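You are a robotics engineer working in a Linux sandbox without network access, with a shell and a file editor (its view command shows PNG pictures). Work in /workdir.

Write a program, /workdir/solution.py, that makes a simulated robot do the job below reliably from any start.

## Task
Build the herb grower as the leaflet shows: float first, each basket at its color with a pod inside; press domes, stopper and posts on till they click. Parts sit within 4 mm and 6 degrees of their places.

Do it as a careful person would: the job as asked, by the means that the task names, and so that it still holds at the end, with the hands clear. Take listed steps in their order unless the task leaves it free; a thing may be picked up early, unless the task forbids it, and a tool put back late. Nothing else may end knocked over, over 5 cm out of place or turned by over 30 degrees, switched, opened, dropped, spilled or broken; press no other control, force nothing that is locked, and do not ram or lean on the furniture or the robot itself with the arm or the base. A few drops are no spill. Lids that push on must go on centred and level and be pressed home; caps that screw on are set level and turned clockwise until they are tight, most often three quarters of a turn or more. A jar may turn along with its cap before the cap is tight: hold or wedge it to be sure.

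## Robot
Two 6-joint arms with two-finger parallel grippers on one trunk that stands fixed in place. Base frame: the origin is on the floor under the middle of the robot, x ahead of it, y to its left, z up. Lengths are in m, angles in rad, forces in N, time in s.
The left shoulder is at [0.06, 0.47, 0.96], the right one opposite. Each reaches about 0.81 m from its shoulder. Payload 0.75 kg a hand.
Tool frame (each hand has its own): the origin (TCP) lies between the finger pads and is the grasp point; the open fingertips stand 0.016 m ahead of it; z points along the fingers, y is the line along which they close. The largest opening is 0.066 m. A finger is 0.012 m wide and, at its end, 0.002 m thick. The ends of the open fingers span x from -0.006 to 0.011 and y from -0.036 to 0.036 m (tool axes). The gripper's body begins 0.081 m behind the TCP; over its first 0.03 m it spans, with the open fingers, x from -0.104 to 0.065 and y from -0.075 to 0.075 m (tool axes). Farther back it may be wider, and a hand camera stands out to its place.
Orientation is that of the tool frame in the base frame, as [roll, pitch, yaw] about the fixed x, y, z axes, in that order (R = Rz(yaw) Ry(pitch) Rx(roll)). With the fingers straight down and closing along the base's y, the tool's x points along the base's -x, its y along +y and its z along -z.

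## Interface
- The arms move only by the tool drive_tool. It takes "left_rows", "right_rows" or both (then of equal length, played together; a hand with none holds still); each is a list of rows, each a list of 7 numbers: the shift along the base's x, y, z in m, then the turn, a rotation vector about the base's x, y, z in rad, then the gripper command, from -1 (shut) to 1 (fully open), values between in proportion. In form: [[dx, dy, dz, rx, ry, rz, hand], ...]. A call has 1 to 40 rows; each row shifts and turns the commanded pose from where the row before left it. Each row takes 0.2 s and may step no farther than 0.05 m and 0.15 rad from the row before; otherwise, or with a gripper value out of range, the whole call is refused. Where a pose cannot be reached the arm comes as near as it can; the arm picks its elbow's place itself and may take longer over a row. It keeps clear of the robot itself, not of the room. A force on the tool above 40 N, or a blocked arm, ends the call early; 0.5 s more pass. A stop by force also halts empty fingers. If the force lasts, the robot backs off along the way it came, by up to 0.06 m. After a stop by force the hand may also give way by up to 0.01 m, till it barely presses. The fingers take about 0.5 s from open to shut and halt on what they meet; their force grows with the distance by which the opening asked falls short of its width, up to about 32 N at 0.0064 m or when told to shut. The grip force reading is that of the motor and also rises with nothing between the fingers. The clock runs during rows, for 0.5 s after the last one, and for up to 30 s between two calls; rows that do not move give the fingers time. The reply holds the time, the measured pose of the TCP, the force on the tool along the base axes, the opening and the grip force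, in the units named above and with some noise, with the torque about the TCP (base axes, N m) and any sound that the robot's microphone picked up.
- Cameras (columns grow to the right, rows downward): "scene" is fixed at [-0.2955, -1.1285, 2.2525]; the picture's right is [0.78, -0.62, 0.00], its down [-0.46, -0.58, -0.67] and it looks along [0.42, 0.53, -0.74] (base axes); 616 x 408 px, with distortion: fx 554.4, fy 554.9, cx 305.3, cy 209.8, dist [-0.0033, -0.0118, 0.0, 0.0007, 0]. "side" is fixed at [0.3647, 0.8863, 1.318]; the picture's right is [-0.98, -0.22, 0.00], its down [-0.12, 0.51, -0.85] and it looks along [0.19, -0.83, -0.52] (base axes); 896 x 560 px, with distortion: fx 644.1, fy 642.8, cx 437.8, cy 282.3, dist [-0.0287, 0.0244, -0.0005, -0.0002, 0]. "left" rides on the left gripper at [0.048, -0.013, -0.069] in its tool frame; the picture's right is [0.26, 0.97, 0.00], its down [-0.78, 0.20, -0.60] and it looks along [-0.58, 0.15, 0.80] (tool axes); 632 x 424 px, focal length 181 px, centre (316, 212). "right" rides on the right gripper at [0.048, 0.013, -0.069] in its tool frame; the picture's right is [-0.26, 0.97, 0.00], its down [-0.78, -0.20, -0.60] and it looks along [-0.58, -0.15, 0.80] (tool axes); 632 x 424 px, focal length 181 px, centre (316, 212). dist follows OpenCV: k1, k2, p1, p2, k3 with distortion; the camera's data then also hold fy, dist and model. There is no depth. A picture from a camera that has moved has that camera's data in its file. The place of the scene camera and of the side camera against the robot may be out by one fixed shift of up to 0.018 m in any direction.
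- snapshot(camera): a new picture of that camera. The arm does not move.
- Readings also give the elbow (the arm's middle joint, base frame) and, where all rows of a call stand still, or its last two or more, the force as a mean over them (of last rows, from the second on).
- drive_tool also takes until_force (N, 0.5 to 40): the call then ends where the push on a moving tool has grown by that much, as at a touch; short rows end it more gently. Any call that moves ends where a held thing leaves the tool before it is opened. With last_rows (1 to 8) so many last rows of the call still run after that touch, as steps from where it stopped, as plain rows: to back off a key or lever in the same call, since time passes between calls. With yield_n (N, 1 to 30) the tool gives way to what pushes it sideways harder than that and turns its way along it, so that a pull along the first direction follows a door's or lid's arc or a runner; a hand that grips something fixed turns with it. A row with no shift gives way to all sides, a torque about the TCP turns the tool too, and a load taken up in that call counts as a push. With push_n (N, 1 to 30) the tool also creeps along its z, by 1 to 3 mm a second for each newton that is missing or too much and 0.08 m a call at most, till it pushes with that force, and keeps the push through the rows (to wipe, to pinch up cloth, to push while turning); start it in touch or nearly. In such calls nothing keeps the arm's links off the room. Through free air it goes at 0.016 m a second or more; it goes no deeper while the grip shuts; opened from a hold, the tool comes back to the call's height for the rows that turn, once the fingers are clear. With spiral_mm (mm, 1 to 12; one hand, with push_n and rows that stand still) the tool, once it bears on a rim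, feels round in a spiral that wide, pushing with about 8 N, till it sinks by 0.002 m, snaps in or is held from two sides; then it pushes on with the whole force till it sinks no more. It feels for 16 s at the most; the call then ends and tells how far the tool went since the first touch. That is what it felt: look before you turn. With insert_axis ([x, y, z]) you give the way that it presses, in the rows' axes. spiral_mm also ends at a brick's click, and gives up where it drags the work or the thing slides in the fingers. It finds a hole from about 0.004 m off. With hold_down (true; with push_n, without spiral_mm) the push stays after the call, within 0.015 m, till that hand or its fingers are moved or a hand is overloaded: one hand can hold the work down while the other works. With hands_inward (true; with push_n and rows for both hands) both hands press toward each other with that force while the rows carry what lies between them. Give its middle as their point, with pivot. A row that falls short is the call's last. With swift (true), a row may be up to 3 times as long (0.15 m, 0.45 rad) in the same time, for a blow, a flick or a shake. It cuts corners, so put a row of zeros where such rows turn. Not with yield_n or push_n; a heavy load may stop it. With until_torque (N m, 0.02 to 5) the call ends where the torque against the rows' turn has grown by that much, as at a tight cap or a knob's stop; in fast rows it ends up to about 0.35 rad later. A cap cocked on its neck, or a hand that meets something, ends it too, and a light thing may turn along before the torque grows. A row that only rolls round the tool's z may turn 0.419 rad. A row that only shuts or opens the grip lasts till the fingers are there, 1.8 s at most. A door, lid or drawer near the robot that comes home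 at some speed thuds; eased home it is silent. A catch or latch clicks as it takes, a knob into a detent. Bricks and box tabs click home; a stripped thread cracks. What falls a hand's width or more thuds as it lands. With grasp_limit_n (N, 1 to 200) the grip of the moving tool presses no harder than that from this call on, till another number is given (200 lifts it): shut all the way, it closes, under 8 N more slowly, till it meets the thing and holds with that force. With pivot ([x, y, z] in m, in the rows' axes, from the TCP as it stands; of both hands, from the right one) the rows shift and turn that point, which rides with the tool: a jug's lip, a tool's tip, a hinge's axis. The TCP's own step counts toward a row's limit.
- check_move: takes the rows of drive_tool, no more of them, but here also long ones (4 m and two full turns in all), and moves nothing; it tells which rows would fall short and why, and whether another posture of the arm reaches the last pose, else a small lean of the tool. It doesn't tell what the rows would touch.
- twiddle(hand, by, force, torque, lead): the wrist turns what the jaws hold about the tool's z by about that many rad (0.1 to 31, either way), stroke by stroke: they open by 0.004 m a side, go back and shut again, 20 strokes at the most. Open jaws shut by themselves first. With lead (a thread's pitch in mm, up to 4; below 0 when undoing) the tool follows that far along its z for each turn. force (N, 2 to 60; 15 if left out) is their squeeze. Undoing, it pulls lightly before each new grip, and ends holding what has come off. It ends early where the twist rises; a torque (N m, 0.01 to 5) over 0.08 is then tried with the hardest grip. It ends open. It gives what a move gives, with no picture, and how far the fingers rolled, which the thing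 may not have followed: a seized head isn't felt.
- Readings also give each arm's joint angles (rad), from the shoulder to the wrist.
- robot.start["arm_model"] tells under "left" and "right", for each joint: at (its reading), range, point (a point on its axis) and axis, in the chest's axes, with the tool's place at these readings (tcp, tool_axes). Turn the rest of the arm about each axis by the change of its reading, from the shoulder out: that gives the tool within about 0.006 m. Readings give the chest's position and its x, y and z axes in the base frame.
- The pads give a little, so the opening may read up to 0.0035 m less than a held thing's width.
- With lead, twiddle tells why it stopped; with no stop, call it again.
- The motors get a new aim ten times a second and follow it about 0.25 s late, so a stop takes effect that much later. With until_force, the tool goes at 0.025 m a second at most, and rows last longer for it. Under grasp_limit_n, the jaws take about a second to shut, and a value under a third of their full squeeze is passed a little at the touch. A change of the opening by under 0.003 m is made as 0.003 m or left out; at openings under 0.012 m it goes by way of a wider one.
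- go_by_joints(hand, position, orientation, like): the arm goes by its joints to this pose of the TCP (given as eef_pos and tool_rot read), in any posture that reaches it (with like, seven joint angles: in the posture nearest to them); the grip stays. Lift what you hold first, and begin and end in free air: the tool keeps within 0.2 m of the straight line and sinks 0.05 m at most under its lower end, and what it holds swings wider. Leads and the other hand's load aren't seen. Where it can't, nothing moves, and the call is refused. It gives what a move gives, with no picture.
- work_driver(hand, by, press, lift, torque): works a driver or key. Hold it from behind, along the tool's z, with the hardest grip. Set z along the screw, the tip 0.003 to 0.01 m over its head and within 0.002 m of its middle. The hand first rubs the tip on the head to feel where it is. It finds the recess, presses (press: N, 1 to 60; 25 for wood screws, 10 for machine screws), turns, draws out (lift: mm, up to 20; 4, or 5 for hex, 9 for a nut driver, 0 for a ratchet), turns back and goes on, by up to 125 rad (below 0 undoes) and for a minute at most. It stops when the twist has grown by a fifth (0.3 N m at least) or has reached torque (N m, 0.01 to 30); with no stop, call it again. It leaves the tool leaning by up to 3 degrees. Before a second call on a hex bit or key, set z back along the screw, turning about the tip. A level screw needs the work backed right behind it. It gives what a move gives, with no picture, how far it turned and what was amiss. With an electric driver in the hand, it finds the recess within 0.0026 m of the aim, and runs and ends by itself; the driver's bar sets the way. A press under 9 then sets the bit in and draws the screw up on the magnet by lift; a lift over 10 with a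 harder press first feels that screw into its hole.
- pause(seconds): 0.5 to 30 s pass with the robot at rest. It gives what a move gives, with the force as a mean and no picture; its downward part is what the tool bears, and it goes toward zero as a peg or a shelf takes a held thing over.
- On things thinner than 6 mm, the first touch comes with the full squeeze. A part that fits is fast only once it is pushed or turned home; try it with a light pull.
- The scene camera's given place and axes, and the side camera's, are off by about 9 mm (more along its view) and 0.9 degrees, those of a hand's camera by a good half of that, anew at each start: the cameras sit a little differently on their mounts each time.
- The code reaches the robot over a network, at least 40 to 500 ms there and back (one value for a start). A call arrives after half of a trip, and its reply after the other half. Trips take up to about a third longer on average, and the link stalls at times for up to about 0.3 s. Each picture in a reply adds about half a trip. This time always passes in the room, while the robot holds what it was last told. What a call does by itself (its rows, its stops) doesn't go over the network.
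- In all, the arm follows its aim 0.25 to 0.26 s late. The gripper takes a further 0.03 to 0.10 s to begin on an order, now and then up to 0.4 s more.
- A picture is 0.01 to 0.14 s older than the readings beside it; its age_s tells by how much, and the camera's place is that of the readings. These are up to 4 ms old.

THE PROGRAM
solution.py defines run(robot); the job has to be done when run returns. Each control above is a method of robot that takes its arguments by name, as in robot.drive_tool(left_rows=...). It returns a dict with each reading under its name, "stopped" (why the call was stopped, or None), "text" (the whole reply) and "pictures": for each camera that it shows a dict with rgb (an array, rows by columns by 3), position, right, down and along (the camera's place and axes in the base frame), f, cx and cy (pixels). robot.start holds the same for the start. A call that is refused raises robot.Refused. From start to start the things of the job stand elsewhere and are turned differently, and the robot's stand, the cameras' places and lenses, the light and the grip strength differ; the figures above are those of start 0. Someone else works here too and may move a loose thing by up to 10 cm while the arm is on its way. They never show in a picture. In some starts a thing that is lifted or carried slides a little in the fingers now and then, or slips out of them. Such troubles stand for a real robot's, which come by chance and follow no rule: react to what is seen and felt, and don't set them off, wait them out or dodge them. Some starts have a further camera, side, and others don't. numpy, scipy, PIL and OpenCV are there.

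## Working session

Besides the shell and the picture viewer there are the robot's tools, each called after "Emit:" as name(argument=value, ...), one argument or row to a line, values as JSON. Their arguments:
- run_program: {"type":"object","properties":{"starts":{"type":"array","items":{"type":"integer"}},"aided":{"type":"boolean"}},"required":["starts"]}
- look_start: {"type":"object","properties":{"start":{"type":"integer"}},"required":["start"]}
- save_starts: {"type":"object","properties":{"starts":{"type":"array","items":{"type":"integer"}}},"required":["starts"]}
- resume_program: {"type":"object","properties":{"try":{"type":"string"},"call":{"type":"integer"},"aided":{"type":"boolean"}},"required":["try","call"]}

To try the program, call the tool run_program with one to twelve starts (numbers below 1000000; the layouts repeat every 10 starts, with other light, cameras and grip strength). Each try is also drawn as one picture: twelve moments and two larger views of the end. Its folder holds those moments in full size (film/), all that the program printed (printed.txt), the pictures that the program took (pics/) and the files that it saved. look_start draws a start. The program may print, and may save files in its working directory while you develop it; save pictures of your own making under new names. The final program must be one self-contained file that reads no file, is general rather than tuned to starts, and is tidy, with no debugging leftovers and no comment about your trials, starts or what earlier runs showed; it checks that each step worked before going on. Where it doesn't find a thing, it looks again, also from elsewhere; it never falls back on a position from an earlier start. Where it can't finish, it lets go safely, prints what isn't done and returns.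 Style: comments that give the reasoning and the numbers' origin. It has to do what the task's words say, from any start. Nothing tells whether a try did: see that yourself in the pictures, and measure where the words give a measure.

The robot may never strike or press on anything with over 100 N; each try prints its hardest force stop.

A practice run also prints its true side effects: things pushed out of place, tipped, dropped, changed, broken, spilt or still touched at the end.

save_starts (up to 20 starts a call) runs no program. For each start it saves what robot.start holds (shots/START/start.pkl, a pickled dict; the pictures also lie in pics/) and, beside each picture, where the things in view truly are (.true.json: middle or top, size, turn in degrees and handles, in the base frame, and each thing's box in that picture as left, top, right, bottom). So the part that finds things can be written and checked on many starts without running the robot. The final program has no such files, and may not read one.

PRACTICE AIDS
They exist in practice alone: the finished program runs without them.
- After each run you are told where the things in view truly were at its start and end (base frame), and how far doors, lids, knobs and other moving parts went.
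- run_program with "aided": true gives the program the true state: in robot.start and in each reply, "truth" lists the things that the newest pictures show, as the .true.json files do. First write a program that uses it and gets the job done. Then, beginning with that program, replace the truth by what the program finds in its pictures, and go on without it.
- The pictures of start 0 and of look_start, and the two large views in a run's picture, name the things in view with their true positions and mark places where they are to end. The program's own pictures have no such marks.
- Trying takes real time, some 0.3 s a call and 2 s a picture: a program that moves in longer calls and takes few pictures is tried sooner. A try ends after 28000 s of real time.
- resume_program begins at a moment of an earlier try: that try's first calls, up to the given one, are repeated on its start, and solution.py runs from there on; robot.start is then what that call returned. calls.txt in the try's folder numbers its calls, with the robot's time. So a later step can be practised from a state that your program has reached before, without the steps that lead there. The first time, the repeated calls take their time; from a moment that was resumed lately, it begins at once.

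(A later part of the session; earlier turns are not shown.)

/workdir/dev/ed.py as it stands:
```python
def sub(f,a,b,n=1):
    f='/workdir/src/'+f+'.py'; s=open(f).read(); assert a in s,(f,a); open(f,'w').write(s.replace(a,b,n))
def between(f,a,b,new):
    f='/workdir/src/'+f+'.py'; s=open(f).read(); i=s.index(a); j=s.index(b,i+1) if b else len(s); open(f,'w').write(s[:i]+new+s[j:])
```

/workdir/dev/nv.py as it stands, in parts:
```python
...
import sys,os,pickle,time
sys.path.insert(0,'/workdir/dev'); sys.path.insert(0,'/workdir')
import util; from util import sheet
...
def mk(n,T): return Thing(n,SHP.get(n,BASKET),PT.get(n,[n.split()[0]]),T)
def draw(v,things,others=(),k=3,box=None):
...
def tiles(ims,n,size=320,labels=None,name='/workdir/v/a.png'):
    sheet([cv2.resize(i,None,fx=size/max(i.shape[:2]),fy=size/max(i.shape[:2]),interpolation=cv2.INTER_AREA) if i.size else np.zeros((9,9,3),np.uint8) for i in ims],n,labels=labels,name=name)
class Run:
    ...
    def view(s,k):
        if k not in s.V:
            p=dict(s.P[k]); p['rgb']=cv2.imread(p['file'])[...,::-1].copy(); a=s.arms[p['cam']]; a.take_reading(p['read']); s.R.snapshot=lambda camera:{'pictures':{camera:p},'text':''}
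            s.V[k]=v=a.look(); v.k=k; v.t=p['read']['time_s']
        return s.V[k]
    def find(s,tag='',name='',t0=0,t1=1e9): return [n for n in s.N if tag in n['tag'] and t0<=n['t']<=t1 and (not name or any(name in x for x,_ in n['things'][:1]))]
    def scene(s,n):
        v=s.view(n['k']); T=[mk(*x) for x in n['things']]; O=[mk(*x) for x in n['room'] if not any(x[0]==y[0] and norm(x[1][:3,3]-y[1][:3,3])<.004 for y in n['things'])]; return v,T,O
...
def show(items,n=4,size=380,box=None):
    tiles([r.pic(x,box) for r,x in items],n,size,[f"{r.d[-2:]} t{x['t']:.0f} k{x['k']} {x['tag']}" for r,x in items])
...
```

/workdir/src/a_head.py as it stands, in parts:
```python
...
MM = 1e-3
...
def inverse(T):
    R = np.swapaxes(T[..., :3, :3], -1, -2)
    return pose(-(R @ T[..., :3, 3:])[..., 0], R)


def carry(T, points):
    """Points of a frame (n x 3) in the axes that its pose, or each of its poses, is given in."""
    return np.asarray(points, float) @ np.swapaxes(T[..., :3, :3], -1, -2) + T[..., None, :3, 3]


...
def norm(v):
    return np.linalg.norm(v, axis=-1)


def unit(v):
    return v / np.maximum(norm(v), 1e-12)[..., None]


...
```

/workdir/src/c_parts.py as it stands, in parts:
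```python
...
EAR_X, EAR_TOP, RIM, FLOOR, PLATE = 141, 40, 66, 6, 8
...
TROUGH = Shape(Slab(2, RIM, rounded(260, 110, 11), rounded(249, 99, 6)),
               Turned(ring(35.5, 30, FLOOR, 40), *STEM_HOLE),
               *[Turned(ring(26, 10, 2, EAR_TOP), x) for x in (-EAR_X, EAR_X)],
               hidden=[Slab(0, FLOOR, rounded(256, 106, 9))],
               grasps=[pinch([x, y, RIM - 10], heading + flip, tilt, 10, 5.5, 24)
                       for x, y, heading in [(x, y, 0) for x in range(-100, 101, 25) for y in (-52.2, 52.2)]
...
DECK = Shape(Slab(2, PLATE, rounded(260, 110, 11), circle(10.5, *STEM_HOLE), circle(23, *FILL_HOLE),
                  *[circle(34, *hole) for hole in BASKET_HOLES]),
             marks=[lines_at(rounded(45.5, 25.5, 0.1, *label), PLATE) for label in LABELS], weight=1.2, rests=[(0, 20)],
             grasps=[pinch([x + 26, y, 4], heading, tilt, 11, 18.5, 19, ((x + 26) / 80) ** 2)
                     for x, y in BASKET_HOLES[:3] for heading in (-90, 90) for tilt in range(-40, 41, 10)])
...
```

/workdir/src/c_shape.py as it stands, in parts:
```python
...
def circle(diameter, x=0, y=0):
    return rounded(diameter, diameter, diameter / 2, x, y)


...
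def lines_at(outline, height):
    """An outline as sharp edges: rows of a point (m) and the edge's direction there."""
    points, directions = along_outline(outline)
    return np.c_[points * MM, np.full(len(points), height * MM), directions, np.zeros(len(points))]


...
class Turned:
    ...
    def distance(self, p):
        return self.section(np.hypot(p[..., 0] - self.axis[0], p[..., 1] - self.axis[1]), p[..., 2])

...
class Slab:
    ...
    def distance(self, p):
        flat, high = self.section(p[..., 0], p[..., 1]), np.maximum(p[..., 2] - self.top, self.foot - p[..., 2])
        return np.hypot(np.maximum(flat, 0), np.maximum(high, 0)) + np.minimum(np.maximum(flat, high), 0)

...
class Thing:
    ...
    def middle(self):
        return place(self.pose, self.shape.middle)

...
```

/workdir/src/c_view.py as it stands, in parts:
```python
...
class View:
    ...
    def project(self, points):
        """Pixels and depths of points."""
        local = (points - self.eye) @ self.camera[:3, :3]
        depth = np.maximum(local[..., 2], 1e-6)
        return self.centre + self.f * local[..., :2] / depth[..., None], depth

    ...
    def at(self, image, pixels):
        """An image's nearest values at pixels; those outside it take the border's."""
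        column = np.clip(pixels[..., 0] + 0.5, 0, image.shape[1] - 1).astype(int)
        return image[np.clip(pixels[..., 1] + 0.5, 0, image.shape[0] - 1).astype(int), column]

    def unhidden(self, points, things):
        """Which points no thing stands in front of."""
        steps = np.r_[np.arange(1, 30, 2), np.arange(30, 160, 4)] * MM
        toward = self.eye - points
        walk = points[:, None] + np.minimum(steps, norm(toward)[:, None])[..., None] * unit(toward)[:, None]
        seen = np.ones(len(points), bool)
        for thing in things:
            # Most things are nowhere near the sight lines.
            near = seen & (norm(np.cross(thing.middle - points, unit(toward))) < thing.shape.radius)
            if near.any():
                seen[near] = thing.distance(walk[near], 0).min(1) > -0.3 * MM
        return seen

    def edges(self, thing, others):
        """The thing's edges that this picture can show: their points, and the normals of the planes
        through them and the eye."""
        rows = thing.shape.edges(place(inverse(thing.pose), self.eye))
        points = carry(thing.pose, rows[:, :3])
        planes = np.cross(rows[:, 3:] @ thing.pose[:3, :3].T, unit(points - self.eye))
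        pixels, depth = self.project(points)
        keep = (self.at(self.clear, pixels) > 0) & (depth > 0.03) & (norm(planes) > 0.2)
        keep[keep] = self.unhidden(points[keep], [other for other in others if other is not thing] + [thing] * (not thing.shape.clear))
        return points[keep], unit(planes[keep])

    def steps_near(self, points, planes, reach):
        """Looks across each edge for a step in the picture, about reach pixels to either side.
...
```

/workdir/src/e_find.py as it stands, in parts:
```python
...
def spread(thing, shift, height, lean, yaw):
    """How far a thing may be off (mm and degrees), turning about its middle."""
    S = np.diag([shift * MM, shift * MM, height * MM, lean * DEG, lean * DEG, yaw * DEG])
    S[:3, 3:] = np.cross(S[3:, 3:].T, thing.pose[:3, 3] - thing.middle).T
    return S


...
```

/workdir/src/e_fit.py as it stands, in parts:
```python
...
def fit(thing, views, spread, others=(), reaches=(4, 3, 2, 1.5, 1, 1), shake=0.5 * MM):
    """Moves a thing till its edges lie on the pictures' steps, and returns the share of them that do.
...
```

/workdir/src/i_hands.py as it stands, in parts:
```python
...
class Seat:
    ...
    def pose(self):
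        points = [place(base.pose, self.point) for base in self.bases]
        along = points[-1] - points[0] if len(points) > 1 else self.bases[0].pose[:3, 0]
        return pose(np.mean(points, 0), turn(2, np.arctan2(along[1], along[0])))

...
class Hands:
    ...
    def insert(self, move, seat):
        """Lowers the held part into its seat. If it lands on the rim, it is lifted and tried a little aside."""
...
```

```bash
cd /workdir && awk '$1>=925 && $1<=963' runs/009_start31/out.txt | cut -c1-160 | head -16; awk '$1>=1310 && $1<=1348' runs/009_start33/out.txt | cut -c1-160 | head -16
cat > /tmp/a.py <<'E'
import sys; sys.path.insert(0,'/workdir/dev')
from nv import *
items=[]
for s,t0,t1 in ((31,930,965),(33,1320,1350),(32,500,510),(39,160,170)):
    r=Run(f'009_start{s}'); n=r.find('inspect',t0=t0,t1=t1); items+=[(r,x) for x in n[-2:]]
show(items,4,450,40)
E
python /tmp/a.py
```

```text
928 confirm pod 0.85 0.29 [-0.4 -0.1 -0. ] [0.  0.  0.3]
928   [109] hover
933 down [ 0.5 -0.4 -0.5  2.5 -0.4 -4.1] tilt 30.0
935 shut pod 24.0 24.5 7.7 [ 0.4  0.3  0.   5.3  2.7 -2.7]
937 in hand pod 0 0.86 0.53 first 0.86 0.53 [-0.1  0.3 -0.3] [-0.6  1.7  0.4] w 24.0
937   [110] held
937 place pod left True 2.48
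944 in hand pod 0 0.88 0.52 first 0.88 0.52 [-0.1  0.3 -0.3] [-0.6  2.   0.4] w 24.0
944   [111] held
944 confirm deck 0.67 0.2 [-1.9  2.4  1.5] [ 0.   0.  -0.9]
944 confirm green basket 0.75 0.6 [-1.3  0.2  0. ] [ 0.   0.  -1.4]
944   [111] line up
946 above (0, 0) [-0.2 -0.3 38.5  6.   1.1  0. ] tilt 32.32
947 lower 27.0 26.48 [-0.7 -0.7 26.5 -1.8  0.5 -6.8] [1.4, -0.2, 5.0]
949 lower 0 -0.07 [-0.2  0.  -0.1 -1.2 -1.6 -2.1] [2.2, -0.5, 5.2]
949 short -0.07
1313 confirm pod 0.76 0.24 [ 0.4 -0.3 -0. ] [ 0.   0.  -0.2]
1313   [157] hover
1317 down [ 0.8 -1.3  1.  -8.1 -6.2 -0.5] tilt 0.0
1319 shut pod 23.5 24.5 6.7 [  1.4  -2.1   1.1 -10.6  -7.8  -2.5]
1321 in hand pod 0 0.84 0.57 first 0.84 0.57 [-0.1  0.3 -0.3] [ 3.3  1.1 -0. ] w 23.5
1321   [158] held
1321 place pod left True 1.26
1330 in hand pod 0 0.81 0.63 first 0.81 0.63 [-0.4  0.2 -0.6] [ 3.1  1.2 -0.1] w 23.5
1330   [159] held
1330 confirm deck 0.91 0.2 [-0.1 -0.2 -0.1] [ 0.   0.  -0.1]
1330 confirm purple basket 0.86 0.62 [-0.1  0.3 -0. ] [ 0.   0.  -1.3]
1330   [159] line up
1332 above (0, 0) [ 0.1  0.1 38.7 -2.3 -2.  -0.9] tilt 3.21
1334 lower 27.0 26.29 [-0.7  0.5 26.3  0.8  3.1 -0. ] [1.9, -1.6, 3.9]
1336 lower 0 3.05 [ 0.6 -0.7  3.1 -1.1 -1.5  0.2] [1.3, -1.7, 7.3]
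1336 short 3.05
```

View /workdir/v/a.png

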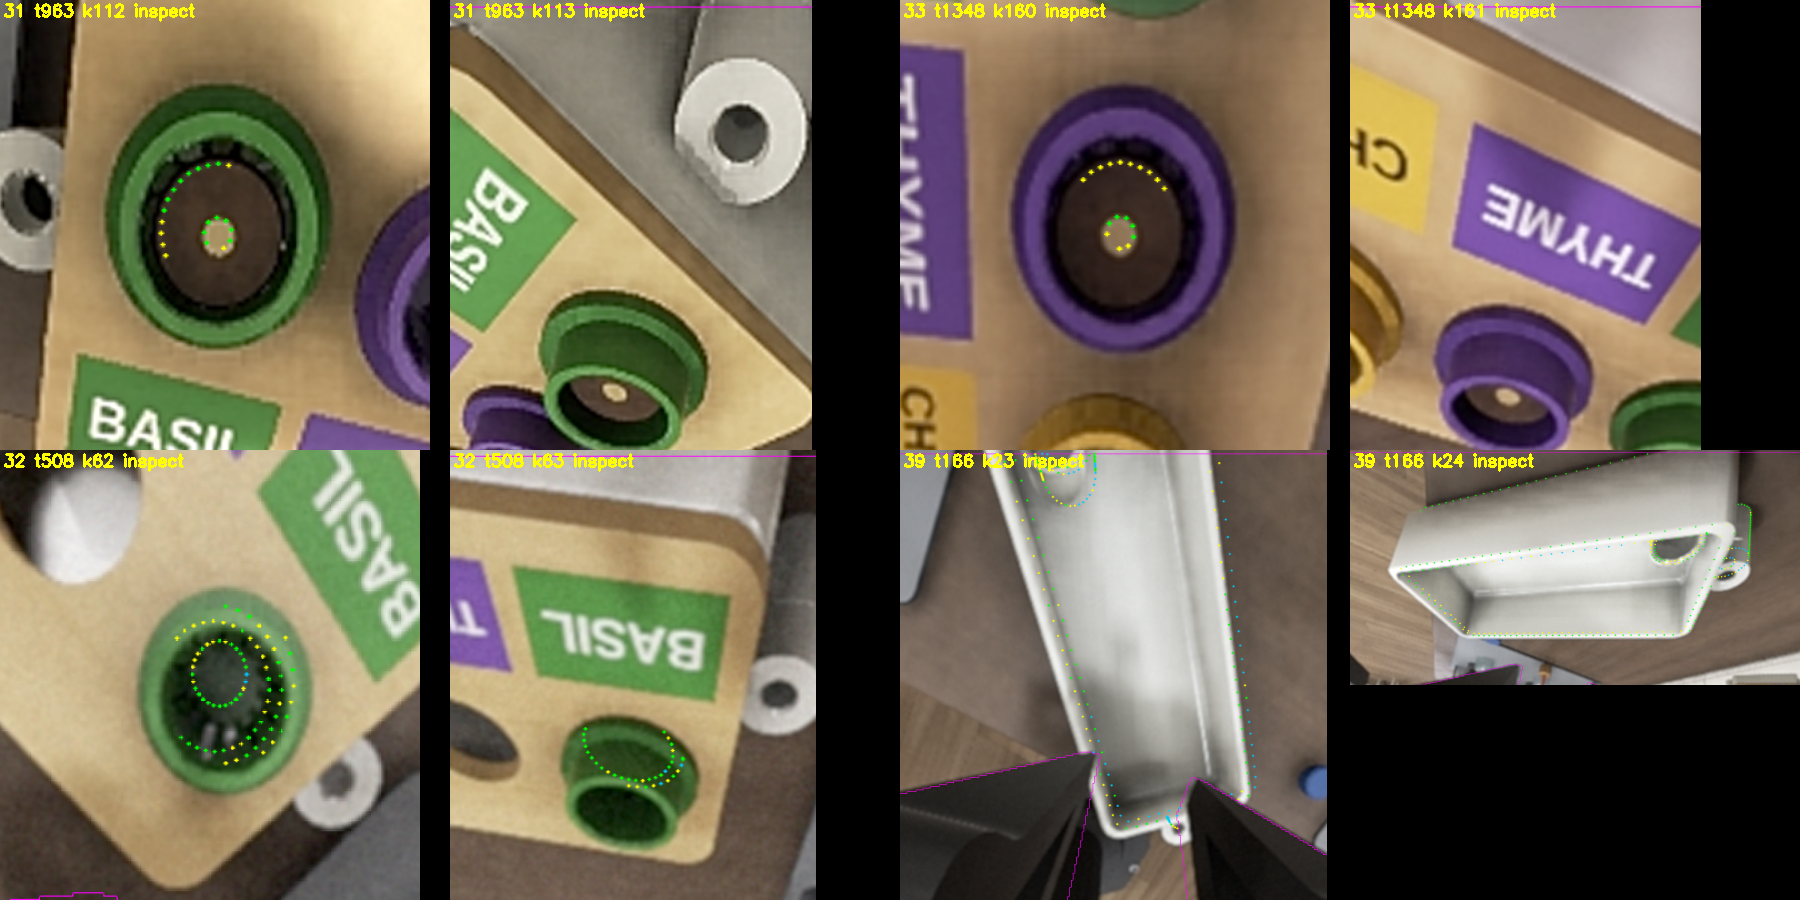

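```bash
cd /workdir && for s in 30 31 35 36 37 38; do echo "--- $s"; grep -B8 "did not close" runs/009_start$s/out.txt | grep -E "down|shut|!|TROU" | cut -c1-140 | head -13; done
```

```text
--- 30
761 down [-0.4  0.9  0.5  0.7 -0.9  0.5] tilt 0.0
763 shut purple basket 41.3 34.8 9.8 [-0.9  0.7  0.2 -1.7  1.4 -1.3]
767 TROUBLE the fingers did not close well on the purple basket
788 down [-0.1  0.  -0.1  1.4 -2.8 -0.1] tilt 0.0
790 shut purple basket 41.9 34.8 9.5 [ 0.2 -0.1  0.1  2.9 -2.3 -0.3]
794 TROUBLE the fingers did not close well on the purple basket
--- 31
438 down [ 1.6 -1.9  4.3 -4.3 -5.6  2.1] tilt 30.0
439 down [ 0.6 -0.2  2.2 -3.9 -5.5  1.3] tilt 30.0
440 down [ 0.7 -0.6  2.9 -6.5 -2.5 -1.2] tilt 30.0
441 down [ 0.2 -0.7  1.8 -6.4 -2.   3.1] tilt 30.0
445 shut purple basket 0.0 34.8 15.8 [-0.6 -1.4  1.6 -7.6  2.6  3.6]
449 TROUBLE the fingers did not close well on the purple basket
619 down [ 0.4  0.4 -0.1 -0.7 -0.5  3.2] tilt 0.0
620 shut green basket 41.0 34.8 9.8 [ 0.6  0.3 -0.1 -0.  -3.4  3.3]
624 TROUBLE the fingers did not close well on the green basket
--- 35
1088 down [-0.1  1.   2.   2.9 -5.2 -0.5] tilt 10.0
1089 down [-1.6  0.4 -1.7  2.9  0.3 -1.5] tilt 10.0
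1090 down [-1.4 -1.4 -2.3 -4.1 -1.   0. ] tilt 10.0
1091 down [-1.4 -1.5 -2.3 -4.3  0.1 -1.8] tilt 10.0
1092 down [-1.4 -1.5 -2.5 -4.7  1.  -1.9] tilt 10.0
1094 down [-1.4 -1.5 -2.7 -5.6  0.6 -1.7] tilt 10.0
1097 shut pod 0.0 24.5 0.1 [ -3.8  -2.9  -9.4 -10.6   7.2  -4.6]
1101 TROUBLE the fingers did not close well on the pod
--- 36
159 down [-0.  -0.3  0.9 -4.8 -4.7  0.9] tilt 30.0
161 shut float 6.8 7.4 14.7 [-1.1  0.9 -3.2 -0.1  0.3  5.1]
164 down [-1.1 -0.2 -0.8 -4.5 -2.  -2.1] tilt 30.0
166 shut float 6.5 7.4 25.1 [-1.8  0.9 -4.1  0.6  3.7  0.9]
169 down [-1.4  0.2 -2.5 -1.5 -0.2 -0.8] tilt 30.0
170 down [-1.4  0.2 -2.7 -1.5 -0.2 -0.8] tilt 30.0
171 down [-1.4  0.2 -2.9 -3.4 -0.8  0.8] tilt 30.0
172 down [-1.4  0.  -3.4 -2.   0.7  0.9] tilt 30.0
177 TROUBLE the fingers did not close well on the float
--- 37
750 down [-0.1  0.6  0.7 -1.3  4.2 -0.5] tilt 10.0
752 shut green basket 42.2 34.8 9.7 [-0.3  1.1  1.6 -1.2  4.9 -4.9]
756 TROUBLE the fingers did not close well on the green basket
775 down [ 0.4  0.5  0.6  6.8 -3.6  1. ] tilt 10.0
777 shut green basket 41.1 34.8 10.9 [ 1.1  0.5 -0.1  9.1 -8.2  0.5]
781 TROUBLE the fingers did not close well on the green basket
803 down [ 0.4  1.   0.5  1.1 -0.8  5.4] tilt 10.0
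804 shut green basket 41.8 34.8 9.4 [ 0.9  0.7  1.4  1.1 -0.8  3.2]
808 TROUBLE the fingers did not close well on the green basket
828 down [ 0.3  0.1 -0.4 -1.9  2.3 -0.1] tilt 10.0
830 shut green basket 40.8 34.8 10.3 [ 0.2  0.3  0.2 -0.1  1.  -1.4]
834 TROUBLE the fingers did not close well on the green basket
855 down [-1.5  0.6 -0.9 -2.8  3.1  6.2] tilt 10.0
--- 38
598 down [ 1.  -1.8  2.  -5.  -3.8 -1.5] tilt 20.0
600 down [ 0.  -0.6  1.7 -0.7 -2.1  0.6] tilt 20.0
601 shut green basket 40.9 34.8 12.5 [-0.1 -0.5  1.6 -0.4 -2.1 -0.3]
605 TROUBLE the fingers did not close well on the green basket
1121 down [ 0.5 -0.5 -0.3 -3.3  0.1 -1.2] tilt 49.79
1124 shut pod 0.0 20.0 14.9 [ 0.7 -1.  -0.  -6.8 -0.5 -2.1]
1128 TROUBLE the fingers did not close well on the pod
```

```bash
cd /workdir && awk '$1>=2230 && $1<=2400' runs/009_start37/out.txt | grep -v "\] \(held\|hover\|inspect\|line up\)" | cut -c1-150 | tail -75
```

```text
2231 in hand stopper 0 0.79 0.9 first 0.79 0.9 [ 0.7  0.4 -0.2] [-0.2 -0.2  0. ] w 28.6
2231 place stopper left True 1.44
2248 in hand stopper 0 0.8 0.86 first 0.8 0.86 [ 0.9  0.4 -0.1] [ 0.   0.6 -0. ] w 28.2
2248 confirm deck 0.86 0.2 [-0.  -0.   0.1] [ 0.  0. -0.]
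2257 above (0, 0) [-0.7 -0.9 13.  -2.4  0.7 -4.2] tilt 19.39
2258 lower 2.5 5.71 [ 0.3  0.   5.7 -3.7 -2.1 -2.9] [-2.7, 1.8, 7.8]
2260 lower -3.0 0.4 [ 1.4  0.2  0.4 -1.6 -3.6  0.4] [7.0, -1.8, 8.8]
2261 press 4.5 [ 0.   0.  -0.3 12.4 -6.8 -7.2] [7.2, -4.4, 12.3] 28.2
2264    ! 970 heard: snap
2264 press 9.0 [ -0.6  -0.2  -1.1  24.4 -16.4  -8.5] [-4.3, 0.6, 19.1] 28.6
2265 short -0.6
2271 ===== post
2279 locate post 0.87 0.3 lean 0.53 [475.3 421.8 835.1] [-0.7  0.6 -0. ]
2279 confirm post 0.87 0.3 [-1.  -0.   1.2] [ 0.   0.  -0.5]
2279 pick post left 0.8
2288 confirm post 0.72 0.3 [ 0.6 -0.6  0. ] [ 0.  0. -0.]
2294 down [-0.  -1.2  0.9  3.2 -6.5 -2. ] tilt 0.0
2296 shut post 13.3 14.8 27.7 [ 0.1 -1.4  0.9  1.7 -4.4 -1. ]
2299 in hand post 0 0.75 0.3 first 0.75 0.3 [ 0.4  0.2 -0. ] [-0.5 -0.1  0. ] w 13.3
2299 place post left True 0.8
2310 in hand post 0 0.76 0.3 first 0.76 0.3 [ 0.1 -0.   0.1] [-0.5 -0.3  0. ] w 13.3
2310 confirm deck 0.86 0.2 [1.2 0.7 0.1] [0.  0.  0.1]
2310 confirm trough 0.79 0.2 [ 0.2 -0.4  0. ] [0.  0.  0.2]
2317 above (0, 0) [ 2.6  1.7 26.5 -1.5 -8.6  1.7] tilt 0.5
2319 lower 12.0 24.86 [  6.2  -1.1  24.8 -18.  -31.3   6.9] [4.6, -0.2, 23.8]
2319 short 24.86
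2323 in hand post 0 0.59 0.3 first 0.59 0.3 [1.  0.3 0.4] [0.3 3.7 0. ] w 13.3
2323 confirm deck hidden
2323 confirm trough 0.7 0.2 [ 0.4 -0.6  0. ] [ 0.   0.  -0.2]
2326 above (0, 0) [ 0.5 -0.3 24.3  1.8 -3.2  2.5] tilt 3.96
2327 lower 12.0 22.68 [  5.8  -2.6  22.6 -17.7 -31.8  -7. ] [4.2, -2.0, 22.6]
2327 short 22.68
2331 in hand post 0 0.58 0.3 first 0.58 0.3 [ 0.9  0.5 -0.1] [-1.9 -0.9  0. ] w 13.3
2331 confirm deck 0.76 0.2 [0.5 0.4 0.1] [0.  0.  0.1]
2331 confirm trough 0.64 0.2 [0.3 1.1 0. ] [ 0.   0.  -0.2]
2340 above (1.5, 0) [-1.3 -0.7 22.9  2.8  2.5 -0.6] tilt 1.97
2342 lower 12.0 11.07 [-1.  -0.6 11.1  3.8  3.  -0.4] [1.3, -1.1, 4.3]
2343 lower 4.5 6.94 [ 1.2 -0.8  7.  -0.6 -4.9  0.4] [2.0, -0.5, 11.0]
2345 lower -3.0 5.83 [  5.4  -0.9   5.8  -9.7 -24.1   1.1] [4.7, -1.3, 17.0]
2346 press 4.5 [ 1.3  0.2 -0.5 -1.5 -6.3 -3.8] [2.1, -0.5, 13.6] 13.3
2348 press 9.0 [ 2.3  0.5 -0.9 -2.  -7.   0.3] [0.8, 0.7, 18.3] 13.3
2349 press 13.5 [  3.    1.1  -1.4   0.6 -10.8   2.8] [2.1, 1.1, 20.7] 13.3
2351 short 4.65
2358 confirm deck 0.91 0.2 [-0.4 -0.3 -0.1] [0. 0. 0.]
2358 confirm post 0.47 0.3 [-2.4  0.5 -1.4] [1.2 5.7 0.2]
2358   [246] push
2366 lower 2.0 -0.12 [-2.  -0.  -0.1  4.2  6.1 -1.6] [0.2, -2.0, 4.4]
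2368 lower -3.0 -4.52 [-2.   0.4 -4.5  4.7  6.9 -3.2] [0.2, 0.0, 4.8]
2369 lower -6.0 -7.72 [-1.9  0.3 -7.7  5.3  7.7 -3. ] [-0.8, 0.8, 3.8]
2369 pushed post False [-1.9  0.3 -7.7  5.3  7.7 -3. ]
2373 TROUBLE the post does not click
2381 confirm deck 0.92 0.2 [-0.5 -0.2  1.4] [ 0.   0.  -0.2]
2381 locate post 0.56 0.3 lean 6.67 [387.  262.8 846.2] [-1.9 -0.7 -0.5]
2381 seated? post [10.1 -1.8 -3.3] 6.67
2381 pick post left 0.83
2386 confirm post 0.52 0.3 [-0.6 -2.2  0.1] [-1.   1.7  0.2]
2392 down [ 0.8  0.3 -0.5 -1.3  3.7  1.6] tilt 8.09
2394 shut post 0.0 14.8 22.2 [ 0.9  0.3 -0.4 -1.3  3.7  1.6]
2398 TROUBLE the fingers did not close well on the post
```

```bash
cd /workdir && for s in 35 38; do echo "--- $s"; awk '/===== post/{p=1} /===== lamp/{p=0} p' runs/009_start$s/out.txt | grep -E "above|lower|press|short|push|!|in hand|=====" | cut -c1-130 | sed -E 's/first [0-9.]+ [0-9.]+//' | tail -48; done
```

```text
--- 35
1897 short 21.4
1900 in hand post 0 0.8 0.3  [0.3 0.1 0.3] [ 0.5  3.  -0.3] w 13.2
1905 above (-1.5, 0) [-0.1 -2.6 25.  -0.9 -0.8 -0.4] tilt 29.13
1907 lower 12.0 20.58 [  1.7  -3.2  20.5  -8.3 -13.7  -2.4] [2.8, -1.5, 9.5]
1907 short 20.58
1910 in hand post 0 0.7 0.3  [-0.2  0.   0. ] [ 0.7  0.8 -0.3] w 13.2
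1916 above (0, 1.5) [-0.  -1.1 24.  -1.  -1.7  0.9] tilt 26.92
1918 lower 12.0 20.14 [  2.3  -1.5  20.   -5.2 -16.2  -0.4] [5.3, -1.6, 10.4]
1918 short 20.14
1921 in hand post 1 0.87 0.3  [0.  0.  0.2] [ 1.1  5.2 -0.6] w 13.2
1924 above (0, -1.5) [ 0.2 -0.2 24.1  1.7  5.1  0.3] tilt 31.26
1926 lower 12.0 15.54 [ 1.7  0.1 15.5  2.1 -5.3  0.1] [-0.4, 0.8, 5.7]
1926 short 15.54
1929 in hand post 0 0.82 0.3  [-0.1  0.   0.1] [-0.6  0.4  0.4] w 13.2
1935 above (0, 0) [ 0.4 -1.4 25.7 -4.4 -5.9 -2.5] tilt 31.66
1937 lower 12.0 20.13 [  2.6  -1.7  20.  -12.6 -16.4   7. ] [7.8, -2.3, 10.8]
1937 short 20.13
1941 in hand post 7 0.82 0.3  [2.  0.1 3.7] [-0.4  1.6  0.2] w 13.2
1947 above (2.8, 0) [-0.3 -0.  22.4 -1.7  6.4 -0. ] tilt 32.85
1948 lower 12.0 15.83 [ 1.  -0.5 15.8 -0.7 -6.9 -7.3] [5.5, -2.0, 8.4]
1948 short 15.83
1952 in hand post 0 0.87 0.3  [-0.2 -0.1  0.1] [ 0.1  1.4 -0. ] w 13.2
1955 above (-2.8, 0) [ 0.6  0.  24.1  2.8 -4.1  3.1] tilt 34.23
1957 lower 12.0 15.79 [ 0.2 -0.5 15.7 -3.9 -9.2 -2.3] [1.6, -0.9, 6.3]
1957 short 15.79
1963 in hand post 0 0.78 0.3  [-0.2 -0.   0.1] [-0.   1.5 -0. ] w 13.2
1971 above (1.4, 1.4) [ 0.  -0.6 24.2  1.6 -1.   0.1] tilt 34.36
1973 lower 12.0 12.79 [-0.2 -0.1 12.8  3.4 -4.1 -3.8] [1.7, -1.2, 5.1]
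1974 lower 4.5 10.24 [ 0.8  0.6 10.2 -2.2 -8.9  0.4] [0.3, -0.4, 6.9]
1976 press 4.5 [-2.2  1.  -4.1  4.1  7.1 -0.7] [2.8, -2.0, 7.8] 13.2
1977 press 9.0 [-2.4  1.3 -6.4  7.6 12.6 -1.8] [-8.7, 2.1, 13.0] 13.2
1979    ! 934 heard: snap
1979 press 13.5 [ -4.    1.8 -11.1  16.5  23.4  -4.5] [1.3, -0.6, 21.4] 13.2
1981 short -0.84
1986 ===== post
2010 in hand post 0 0.74 0.3  [ 0.4 -0.   0.2] [ 0.3 -0.2  0.1] w 13.2
2018 in hand post 0 0.74 0.3  [ 0.5 -0.   0.3] [ 0.1 -0.3  0. ] w 13.2
2024 above (0, 0) [ 3.3  1.8 28.1 -5.9 -9.3  2.8] tilt 10.45
2026 lower 12.0 26.17 [  7.3   2.   26.  -13.9 -29.9  -5.2] [3.2, 0.2, 24.1]
2026 short 26.17
2030 in hand post 9 0.64 0.3  [-1.3 -0.2  5.5] [ 0.7 -8.8  0.2] w 13.4
2036 above (0, 0) [-1.   0.5 22.3  2.5  1.5  0.3] tilt 18.97
2037 lower 12.0 13.11 [ 0.3  0.8 13.1 -2.5 -2.   1.3] [0.8, -1.3, 9.5]
2038 lower 4.5 9.74 [  1.2  -0.2   9.7   1.6 -12.4 -13.6] [-0.2, -0.9, 15.0]
2040 press 4.5 [-0.2 -0.1 -1.1 -1.4  2.   1.5] [3.5, -4.1, 17.8] 13.4
2041    ! 968 heard: snap
2041 press 9.0 [ -4.3  -1.7  -4.7 -21.6  22.4  12.9] [2.3, -0.2, 21.1] 13.4
2043 short 4.8
--- 38
2392 ===== post
2414 in hand post 0 0.84 0.3  [-0.4 -0.4  0.2] [-0.8 -0.6  0.6] w 13.5
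2424 in hand post 0 0.84 0.3  [ 0.5 -0.4  0.5] [-0.6 -0.6  0.5] w 13.5
2429 above (0, 0) [ 1.8 -0.4 26.1 -0.6 -7.3  0.3] tilt 34.66
2431 lower 12.0 26.1 [  5.2  -1.2  25.8 -16.4 -31.4   1.8] [-6.4, 1.8, 8.7]
2431 short 26.1
2434 in hand post 0 0.71 0.3  [-0.2 -0.2  0.2] [ 0.3  1.5 -0.2] w 13.5
2439 above (0, 0) [-0.3  1.2 24.8  2.8  0.9 -5. ] tilt 36.74
2441 lower 12.0 16.07 [ 1.   1.3 16.  -3.5 -6.1  0. ] [-12.6, 6.0, 6.8]
2441 short 16.07
2446 in hand post 0 0.78 0.3  [ 0.2 -0.3  0.4] [-0.3  1.5  0.3] w 13.5
2452 above (1.5, 0) [ 0.3 -1.2 23.6 -0.9 -4.6  4.6] tilt 36.72
2453 lower 12.0 19.29 [  1.8  -1.5  19.1 -10.6 -18.    6.3] [9.1, -2.9, 10.1]
2453 short 19.29
2458 in hand post 10 0.86 0.3  [ 1.9 -0.1  4.5] [-0.7  4.7  0.5] w 13.5
2466 above (-1.5, 0) [ 1.4 -0.2 26.6 -2.1 -8.4  1.3] tilt 39.97
2467 lower 12.0 21.15 [  1.8  -2.2  21.  -10.2 -17.9   3.4] [8.8, -1.4, 9.6]
2467 short 21.15
2471 in hand post 10 0.87 0.3  [ 1.8 -0.1  4.3] [ 0.4  1.6 -0.2] w 13.5
2479 above (0, 1.5) [ 1.4  0.6 27.8 -0.7 -3.7  4.1] tilt 41.58
2480 lower 12.0 12.37 [ 0.3  0.8 12.4  0.   1.5  1.7] [2.6, -1.3, 5.8]
2482 lower 4.5 10.41 [ 2.2 -0.6 10.3 -8.1 -9.1  8. ] [4.2, -1.0, 7.7]
2483 press 4.5 [-0.7 -0.6 -3.8 14.  -0.2 -7.6] [-0.7, 1.4, 10.2] 13.5
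2485    ! 1188 heard: snap
2485 press 9.0 [ -2.8   1.6 -10.5  38.7  11.1 -15.6] [-1.4, 0.2, 15.3] 13.5
2486 short 0.05
2492 ===== post
2512 in hand post 0 0.79 0.3  [ 0.2 -0.1  0.2] [-0.4  0.4  0. ] w 13.5
2519 in hand post 0 0.81 0.3  [0.5 0.  0.2] [-0.1  0.1 -0. ] w 13.5
2525 above (0, 0) [ 0.8  0.2 25.7 -2.8 -4.1  2.3] tilt 0.14
2526 lower 12.0 24.18 [  7.5   0.3  24.1 -12.  -28.8   2.9] [2.1, 0.8, 20.4]
2526 short 24.18
2529 in hand post 9 0.8 0.3  [-1.1 -0.3  3.7] [ 0.8 -9.7  0.1] w 13.5
2535 above (0, 0) [-0.4 -1.  23.7  2.  -0.3  2.3] tilt 9.9
2536 lower 12.0 14.37 [ 1.4  1.2 14.4 -1.1 -1.3 -0.3] [0.9, -1.5, 8.0]
2538 lower 4.5 10.08 [ 2.3  1.  10.1 -3.  -7.7 -3.5] [-2.2, 1.8, 12.2]
2539 press 4.5 [ 0.1  0.2 -0.6 -0.5 -0.5 -2.4] [2.3, -2.6, 15.9] 13.5
2540    ! 1222 heard: snap
2540 press 9.0 [-1.2  1.2 -4.4 -2.1 13.7  5.5] [3.8, -1.9, 16.1] 13.5
2542 short 5.24
```

```bash
cd /workdir && cat > /tmp/a.py <<'E'
import sys; sys.path.insert(0,'/workdir/dev')
from nv import *
ims=[];lab=[]
for s,t0,t1 in ((37,2305,2312),(38,2420,2425),(38,2515,2520),(35,2015,2020)):
    r=Run(f'009_start{s}'); n=r.find('line up',t0=t0,t1=t1)[0]
    v,T,O=r.scene(n); im=draw(v,T,O,k=4)
    uv=v.project(T[0].pose[:3,3])[0]; lo=np.clip(uv-[50,45],0,None).astype(int)*4
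    raw=draw(v,[],[],k=4)
    ims+= [im[lo[1]:lo[1]+360,lo[0]:lo[0]+400], raw[lo[1]:lo[1]+360,lo[0]:lo[0]+400]]; lab+=[str(s),'']
    if s in(37,38) and t0<2500: ims+=[im,]; lab+=['']
tiles(ims,4,460,lab)
E
python /tmp/a.py
```

```text
(no output)
```

View /workdir/v/a.png

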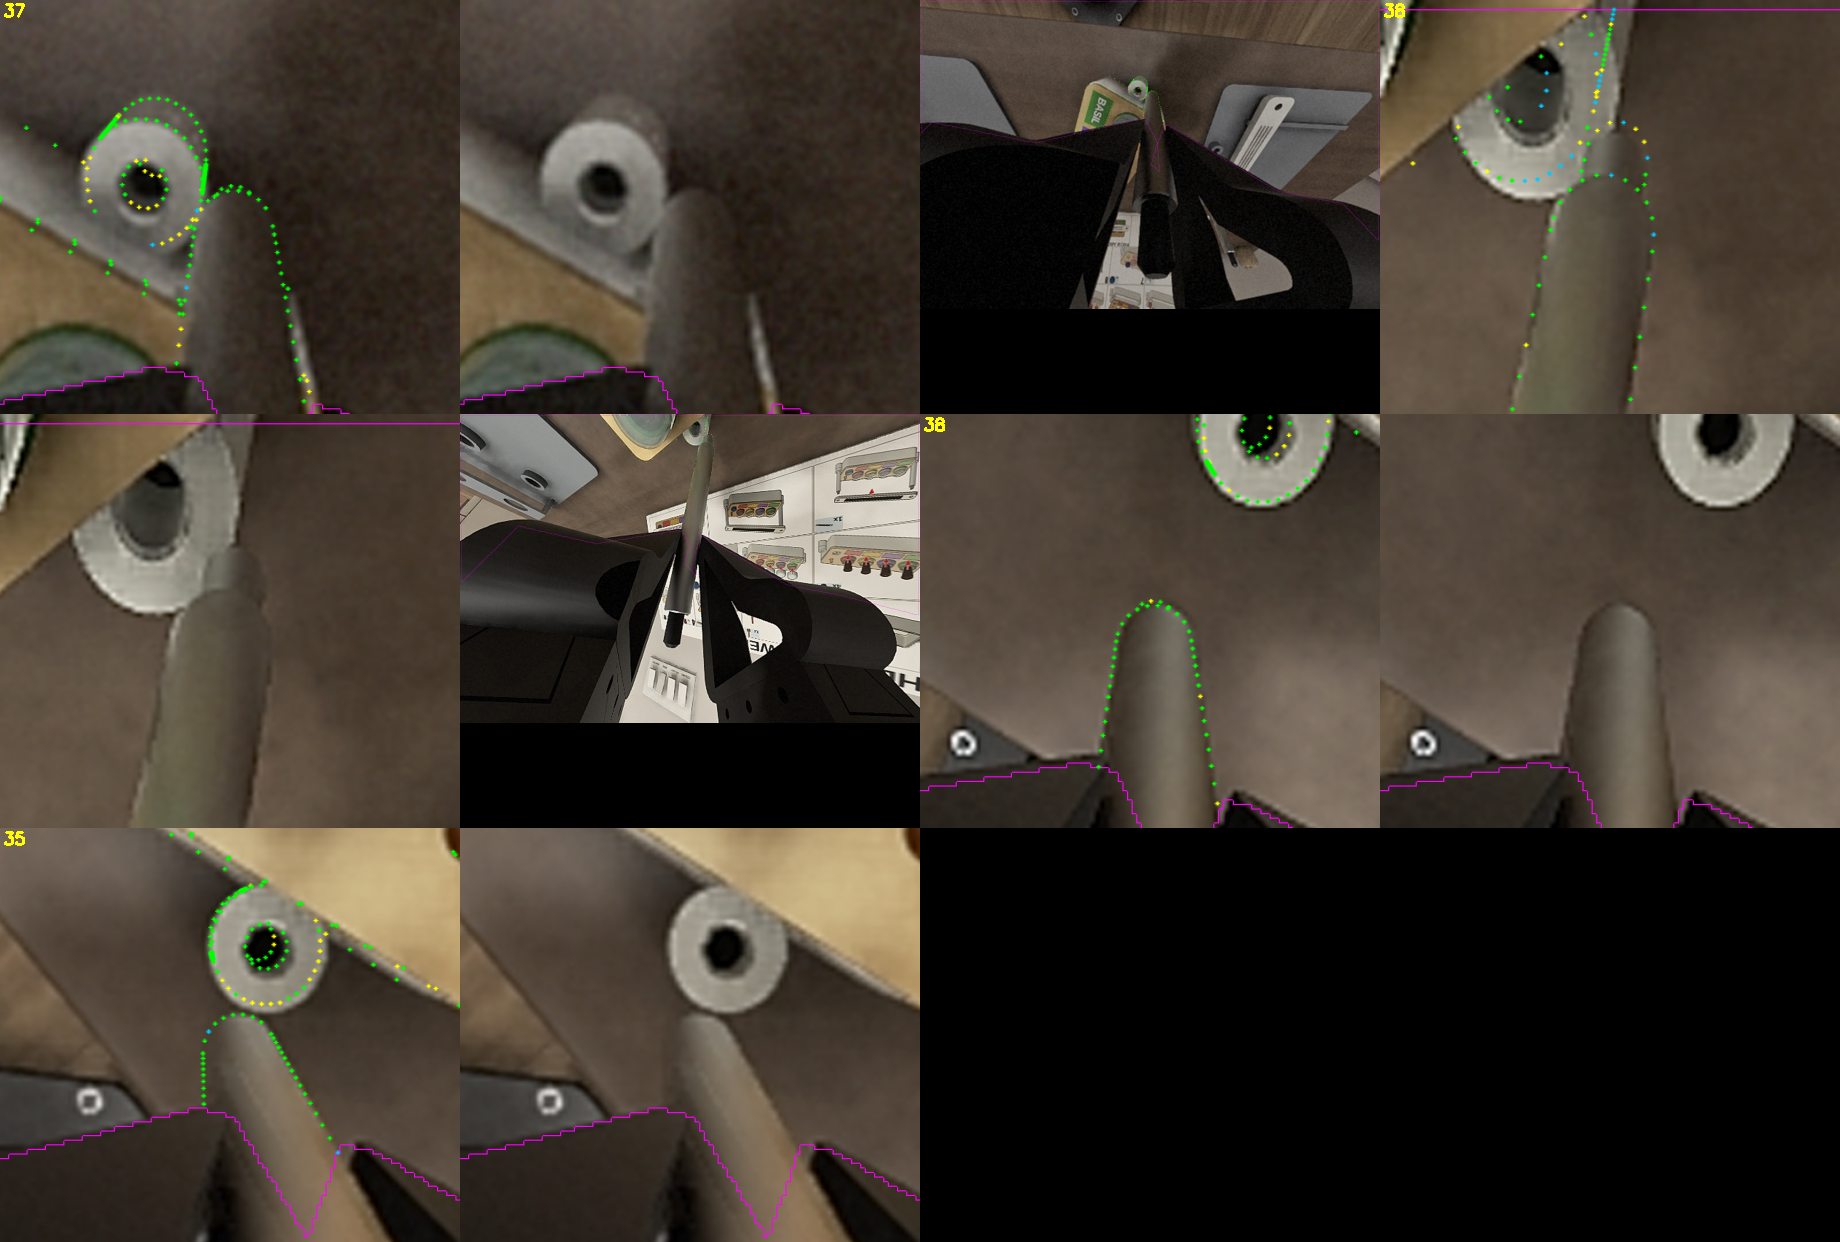

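```bash
cd /workdir && python - <<'E'
import sys; sys.path.insert(0,'dev')
from ed import *
between('src/c_view.py','    def unhidden(self','    def edges(self','''    def unhidden(self, points, things):
        """Which points no thing stands in front of."""
        steps = np.r_[np.arange(1, 30, 2), np.arange(30, 340, 4)] * MM
        toward, seen = unit(self.eye - points), np.ones(len(points), bool)
        for thing in things:
            # Most things are nowhere near the sight lines, and of the others only the box needs walking through.
            near = np.flatnonzero(seen & (norm(np.cross(thing.middle - points, toward)) < thing.shape.radius))
            if len(near):
                start, along = carry(inverse(thing.pose), points[near]), toward[near] @ thing.pose[:3, :3] + 1e-12
                ends = np.sort((thing.shape.box[:, None] - start) / along, 0)
                enter, leave = np.maximum(ends[0].max(1), 0), np.minimum(ends[1].min(1), norm(self.eye - points[near]))
                far = enter[:, None] + steps[steps < (leave - enter).max()]
                ray, k = np.nonzero(far < leave[:, None])
                seen[near[ray[thing.shape.distance(start[ray] + far[ray, k, None] * along[ray]) < -0.3 * MM]]] = False
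        return seen

''')
E
cat > dev/dim2.py <<'E'
# ear dimensions in the deck's frame from all close views
import sys; sys.path.insert(0,'/workdir/dev')
from nv import *
data=[]
for s in (30,31,33,35,37,38):
    r=Run(f'009_start{s}'); t0=[n['t'] for n in r.find('inspect','basket')][0]
    for n in r.N:
        if n['tag'] in('line up','inspect','measure','push') and n['t']>t0:
            R=[mk(*x) for x in n['room']]; d=[t for t in R if t.shape is DECK][0]
            if d.middle[2]<.79: continue
            v=r.view(n['k'])
            if norm(v.eye-d.middle)>.33: continue
            O=[t for t in R if t is not d]
            if len(v.edges(d,O)[0])<100: continue
            e=fit(d,[v],spread(d,2,2,.4,1),O,shake=.1*MM)
            if e>.82: data.append((v,d,O))
print(len(data))
def rings(x,sgn):
    ex,ez,ro,ri=x
    return [lines_at(circle(2*rr,sgn*ex),ez-RIM) for rr in(ro,ri)]
for sgn in(1,-1):
  for z0 in(40,46):
    x=np.array([141,z0,13,5.])
    for reach in(3,2,1.5,1,1):
        H=np.eye(4)*1e-3;g=np.zeros(4);tot=0;good=0
        for v,d,O in data:
            rows=np.vstack(rings(x,sgn)); p=carry(d.pose,rows[:,:3]); pl=np.cross(rows[:,3:]@d.pose[:3,:3].T,unit(p-v.eye))
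            k=(v.at(v.clear,v.project(p)[0])>0)&(v.project(p)[1]>.03)&(norm(pl)>.2)&v.unhidden(p,[t for t in O if t.shape is not TROUGH]+[d])&(norm(p-v.eye)<.24)
            if k.sum()<25: continue
            pl=unit(pl); off,sure,sc=v.steps_near(p[k],pl[k],reach)
            def P(x):
                return carry(d.pose,np.vstack(rings(x,sgn))[:,:3]) if len(np.vstack(rings(x,sgn)))==len(rows) else p
            J=np.stack([((P(x+dx)-p)*pl).sum(1)[k]*sc/1e-3 for dx in 1e-3*np.eye(4)],1)
            w=sure/(1+(off/(.6*reach))**2); H+=J.T@(w[:,None]*J); g+=J.T@(w*off); tot+=k.sum(); good+=(sure*(abs(off)<.6)).sum()
        x=x+np.linalg.solve(H,g)
    print(sgn,z0,x.round(2).tolist(),tot,good/tot)
E
python dev/dim2.py
```

```text
285
1 40 [141.32, 39.37, 13.49, 4.41] 1174 0.22297660658672275
1 46 [141.47, 47.37, 12.99, 4.06] 1203 0.2157272884276938
-1 40 [141.57, 40.23, 14.17, 4.22] 641 0.2888262863278203
-1 46 [141.35, 49.78, 13.15, 4.95] 1093 0.36537906126701164Traceback (most recent call last):
  File "<stdin>", line 3, in <module>
  File "/workdir/dev/ed.py", line 4, in between
    f='/workdir/src/'+f+'.py'; s=open(f).read(); i=s.index(a); j=s.index(b,i+1) if b else len(s); open(f,'w').write(s[:i]+new+s[j:])
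                                 ~~~~^^^
FileNotFoundError: [Errno 2] No such file or directory: '/workdir/src/src/c_view.py.py'
```

```bash
cd /workdir && python - <<'E'
import sys; sys.path.insert(0,'dev')
from ed import *
between('c_view','    def unhidden(self','    def edges(self','''    def unhidden(self, points, things):
        """Which points no thing stands in front of."""
        steps = np.r_[np.arange(1, 30, 2), np.arange(30, 340, 4)] * MM
        toward, seen = unit(self.eye - points), np.ones(len(points), bool)
        for thing in things:
            # Most things are nowhere near the sight lines, and of the others only the box needs walking through.
            near = np.flatnonzero(seen & (norm(np.cross(thing.middle - points, toward)) < thing.shape.radius))
            if len(near):
                start, along = carry(inverse(thing.pose), points[near]), toward[near] @ thing.pose[:3, :3] + 1e-12
                ends = np.sort((thing.shape.box[:, None] - start) / along, 0)
                enter, leave = np.maximum(ends[0].max(1), 0), np.minimum(ends[1].min(1), norm(self.eye - points[near]))
                far = enter[:, None] + steps[steps < (leave - enter).max()]
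                ray, k = np.nonzero(far < leave[:, None])
                seen[near[ray[thing.shape.distance(start[ray] + far[ray, k, None] * along[ray]) < -0.3 * MM]]] = False
        return seen

''')
E
cat > dev/dim2.py <<'E'
# rectified views of the ears in the deck's frame
import sys; sys.path.insert(0,'/workdir/dev')
from nv import *
ims=[];lab=[]
for s in (35,38,37):
    r=Run(f'009_start{s}'); t0=[n['t'] for n in r.find('inspect','basket')][0]; data=[]
    for n in r.N:
        if n['tag'] in('line up','inspect','measure','push') and n['t']>t0:
            R=[mk(*x) for x in n['room']]; d=[t for t in R if t.shape is DECK][0]
            if d.middle[2]<.79: continue
            v=r.view(n['k'])
            if norm(v.eye-d.middle)>.33: continue
            O=[t for t in R if t is not d]
            if len(v.edges(d,O)[0])<100: continue
            e=fit(d,[v],spread(d,2,2,.4,1),O,shake=.1*MM)
            if e>.82: data.append((v,d,O))
    a=np.arange(40)*np.pi/20; c=np.c_[np.cos(a),np.sin(a),0*a]; tg=np.c_[-np.sin(a),np.cos(a),0*a]
    for sgn in(1,-1):
      best=[]
      for z0 in(40,44,48,52):
        x=np.array([141*sgn,0,z0,13.])
        for reach in(3,2,1.5,1,1):
            H=np.eye(4)*1e-2;g=np.zeros(4);tot=0;good=0;nv=0
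            for v,d,O in data:
                p=carry(d.pose,(c*x[3]+x[:3]-[0,0,RIM])*MM); pl=np.cross(tg@d.pose[:3,:3].T,unit(p-v.eye))
                k=(v.at(v.clear,v.project(p)[0])>0)&(v.project(p)[1]>.03)&(norm(pl)>.2)&(norm(p-v.eye)<.26)
                if k.sum()<20: continue
                k&=v.unhidden(p,[t for t in O if t.shape is not TROUGH]+[d])
                if k.sum()<20: continue
                pl=unit(pl); off,sure,sc=v.steps_near(p[k],pl[k],reach); l=pl@d.pose[:3,:3]; nv+=1
                J=np.c_[l,(l*c).sum(1)][k]*sc[:,None]*MM
                w=sure/(1+(off/(.6*reach))**2); H+=J.T@(w[:,None]*J); g+=J.T@(w*off); tot+=k.sum(); good+=(sure*(abs(off)<.6)).sum()
            x=x+np.linalg.solve(H,g)
        best.append((round(good/max(tot,1),2),x.round(1).tolist(),nv))
      print(s,sgn,sorted(best)[::-1][:2])
E
python dev/dim2.py
```

```text
35 1 [(np.float64(0.65), [141.9, -0.3, 50.8, 13.0], 14), (np.float64(0.61), [142.0, -0.3, 50.8, 12.9], 14)]
35 -1 [(np.float64(0.88), [-141.6, -0.7, 49.3, 13.1], 3), (np.float64(0.88), [-141.6, -0.7, 49.3, 13.1], 3)]
38 1 [(np.float64(0.99), [142.5, -0.7, 48.4, 13.1], 2), (0.0, [141.0, 0.0, 48.0, 13.0], 0)]
38 -1 [(np.float64(1.0), [-140.6, -0.8, 50.2, 13.1], 1), (np.float64(1.0), [-141.4, -0.8, 48.2, 13.2], 1)]
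37 1 [(np.float64(0.9), [141.8, -1.8, 44.6, 13.7], 1), (np.float64(0.9), [141.3, -0.8, 48.3, 13.4], 1)]
37 -1 [(np.float64(0.78), [-141.4, -0.6, 51.1, 13.4], 11), (np.float64(0.77), [-141.4, -0.6, 51.1, 13.4], 11)]
```

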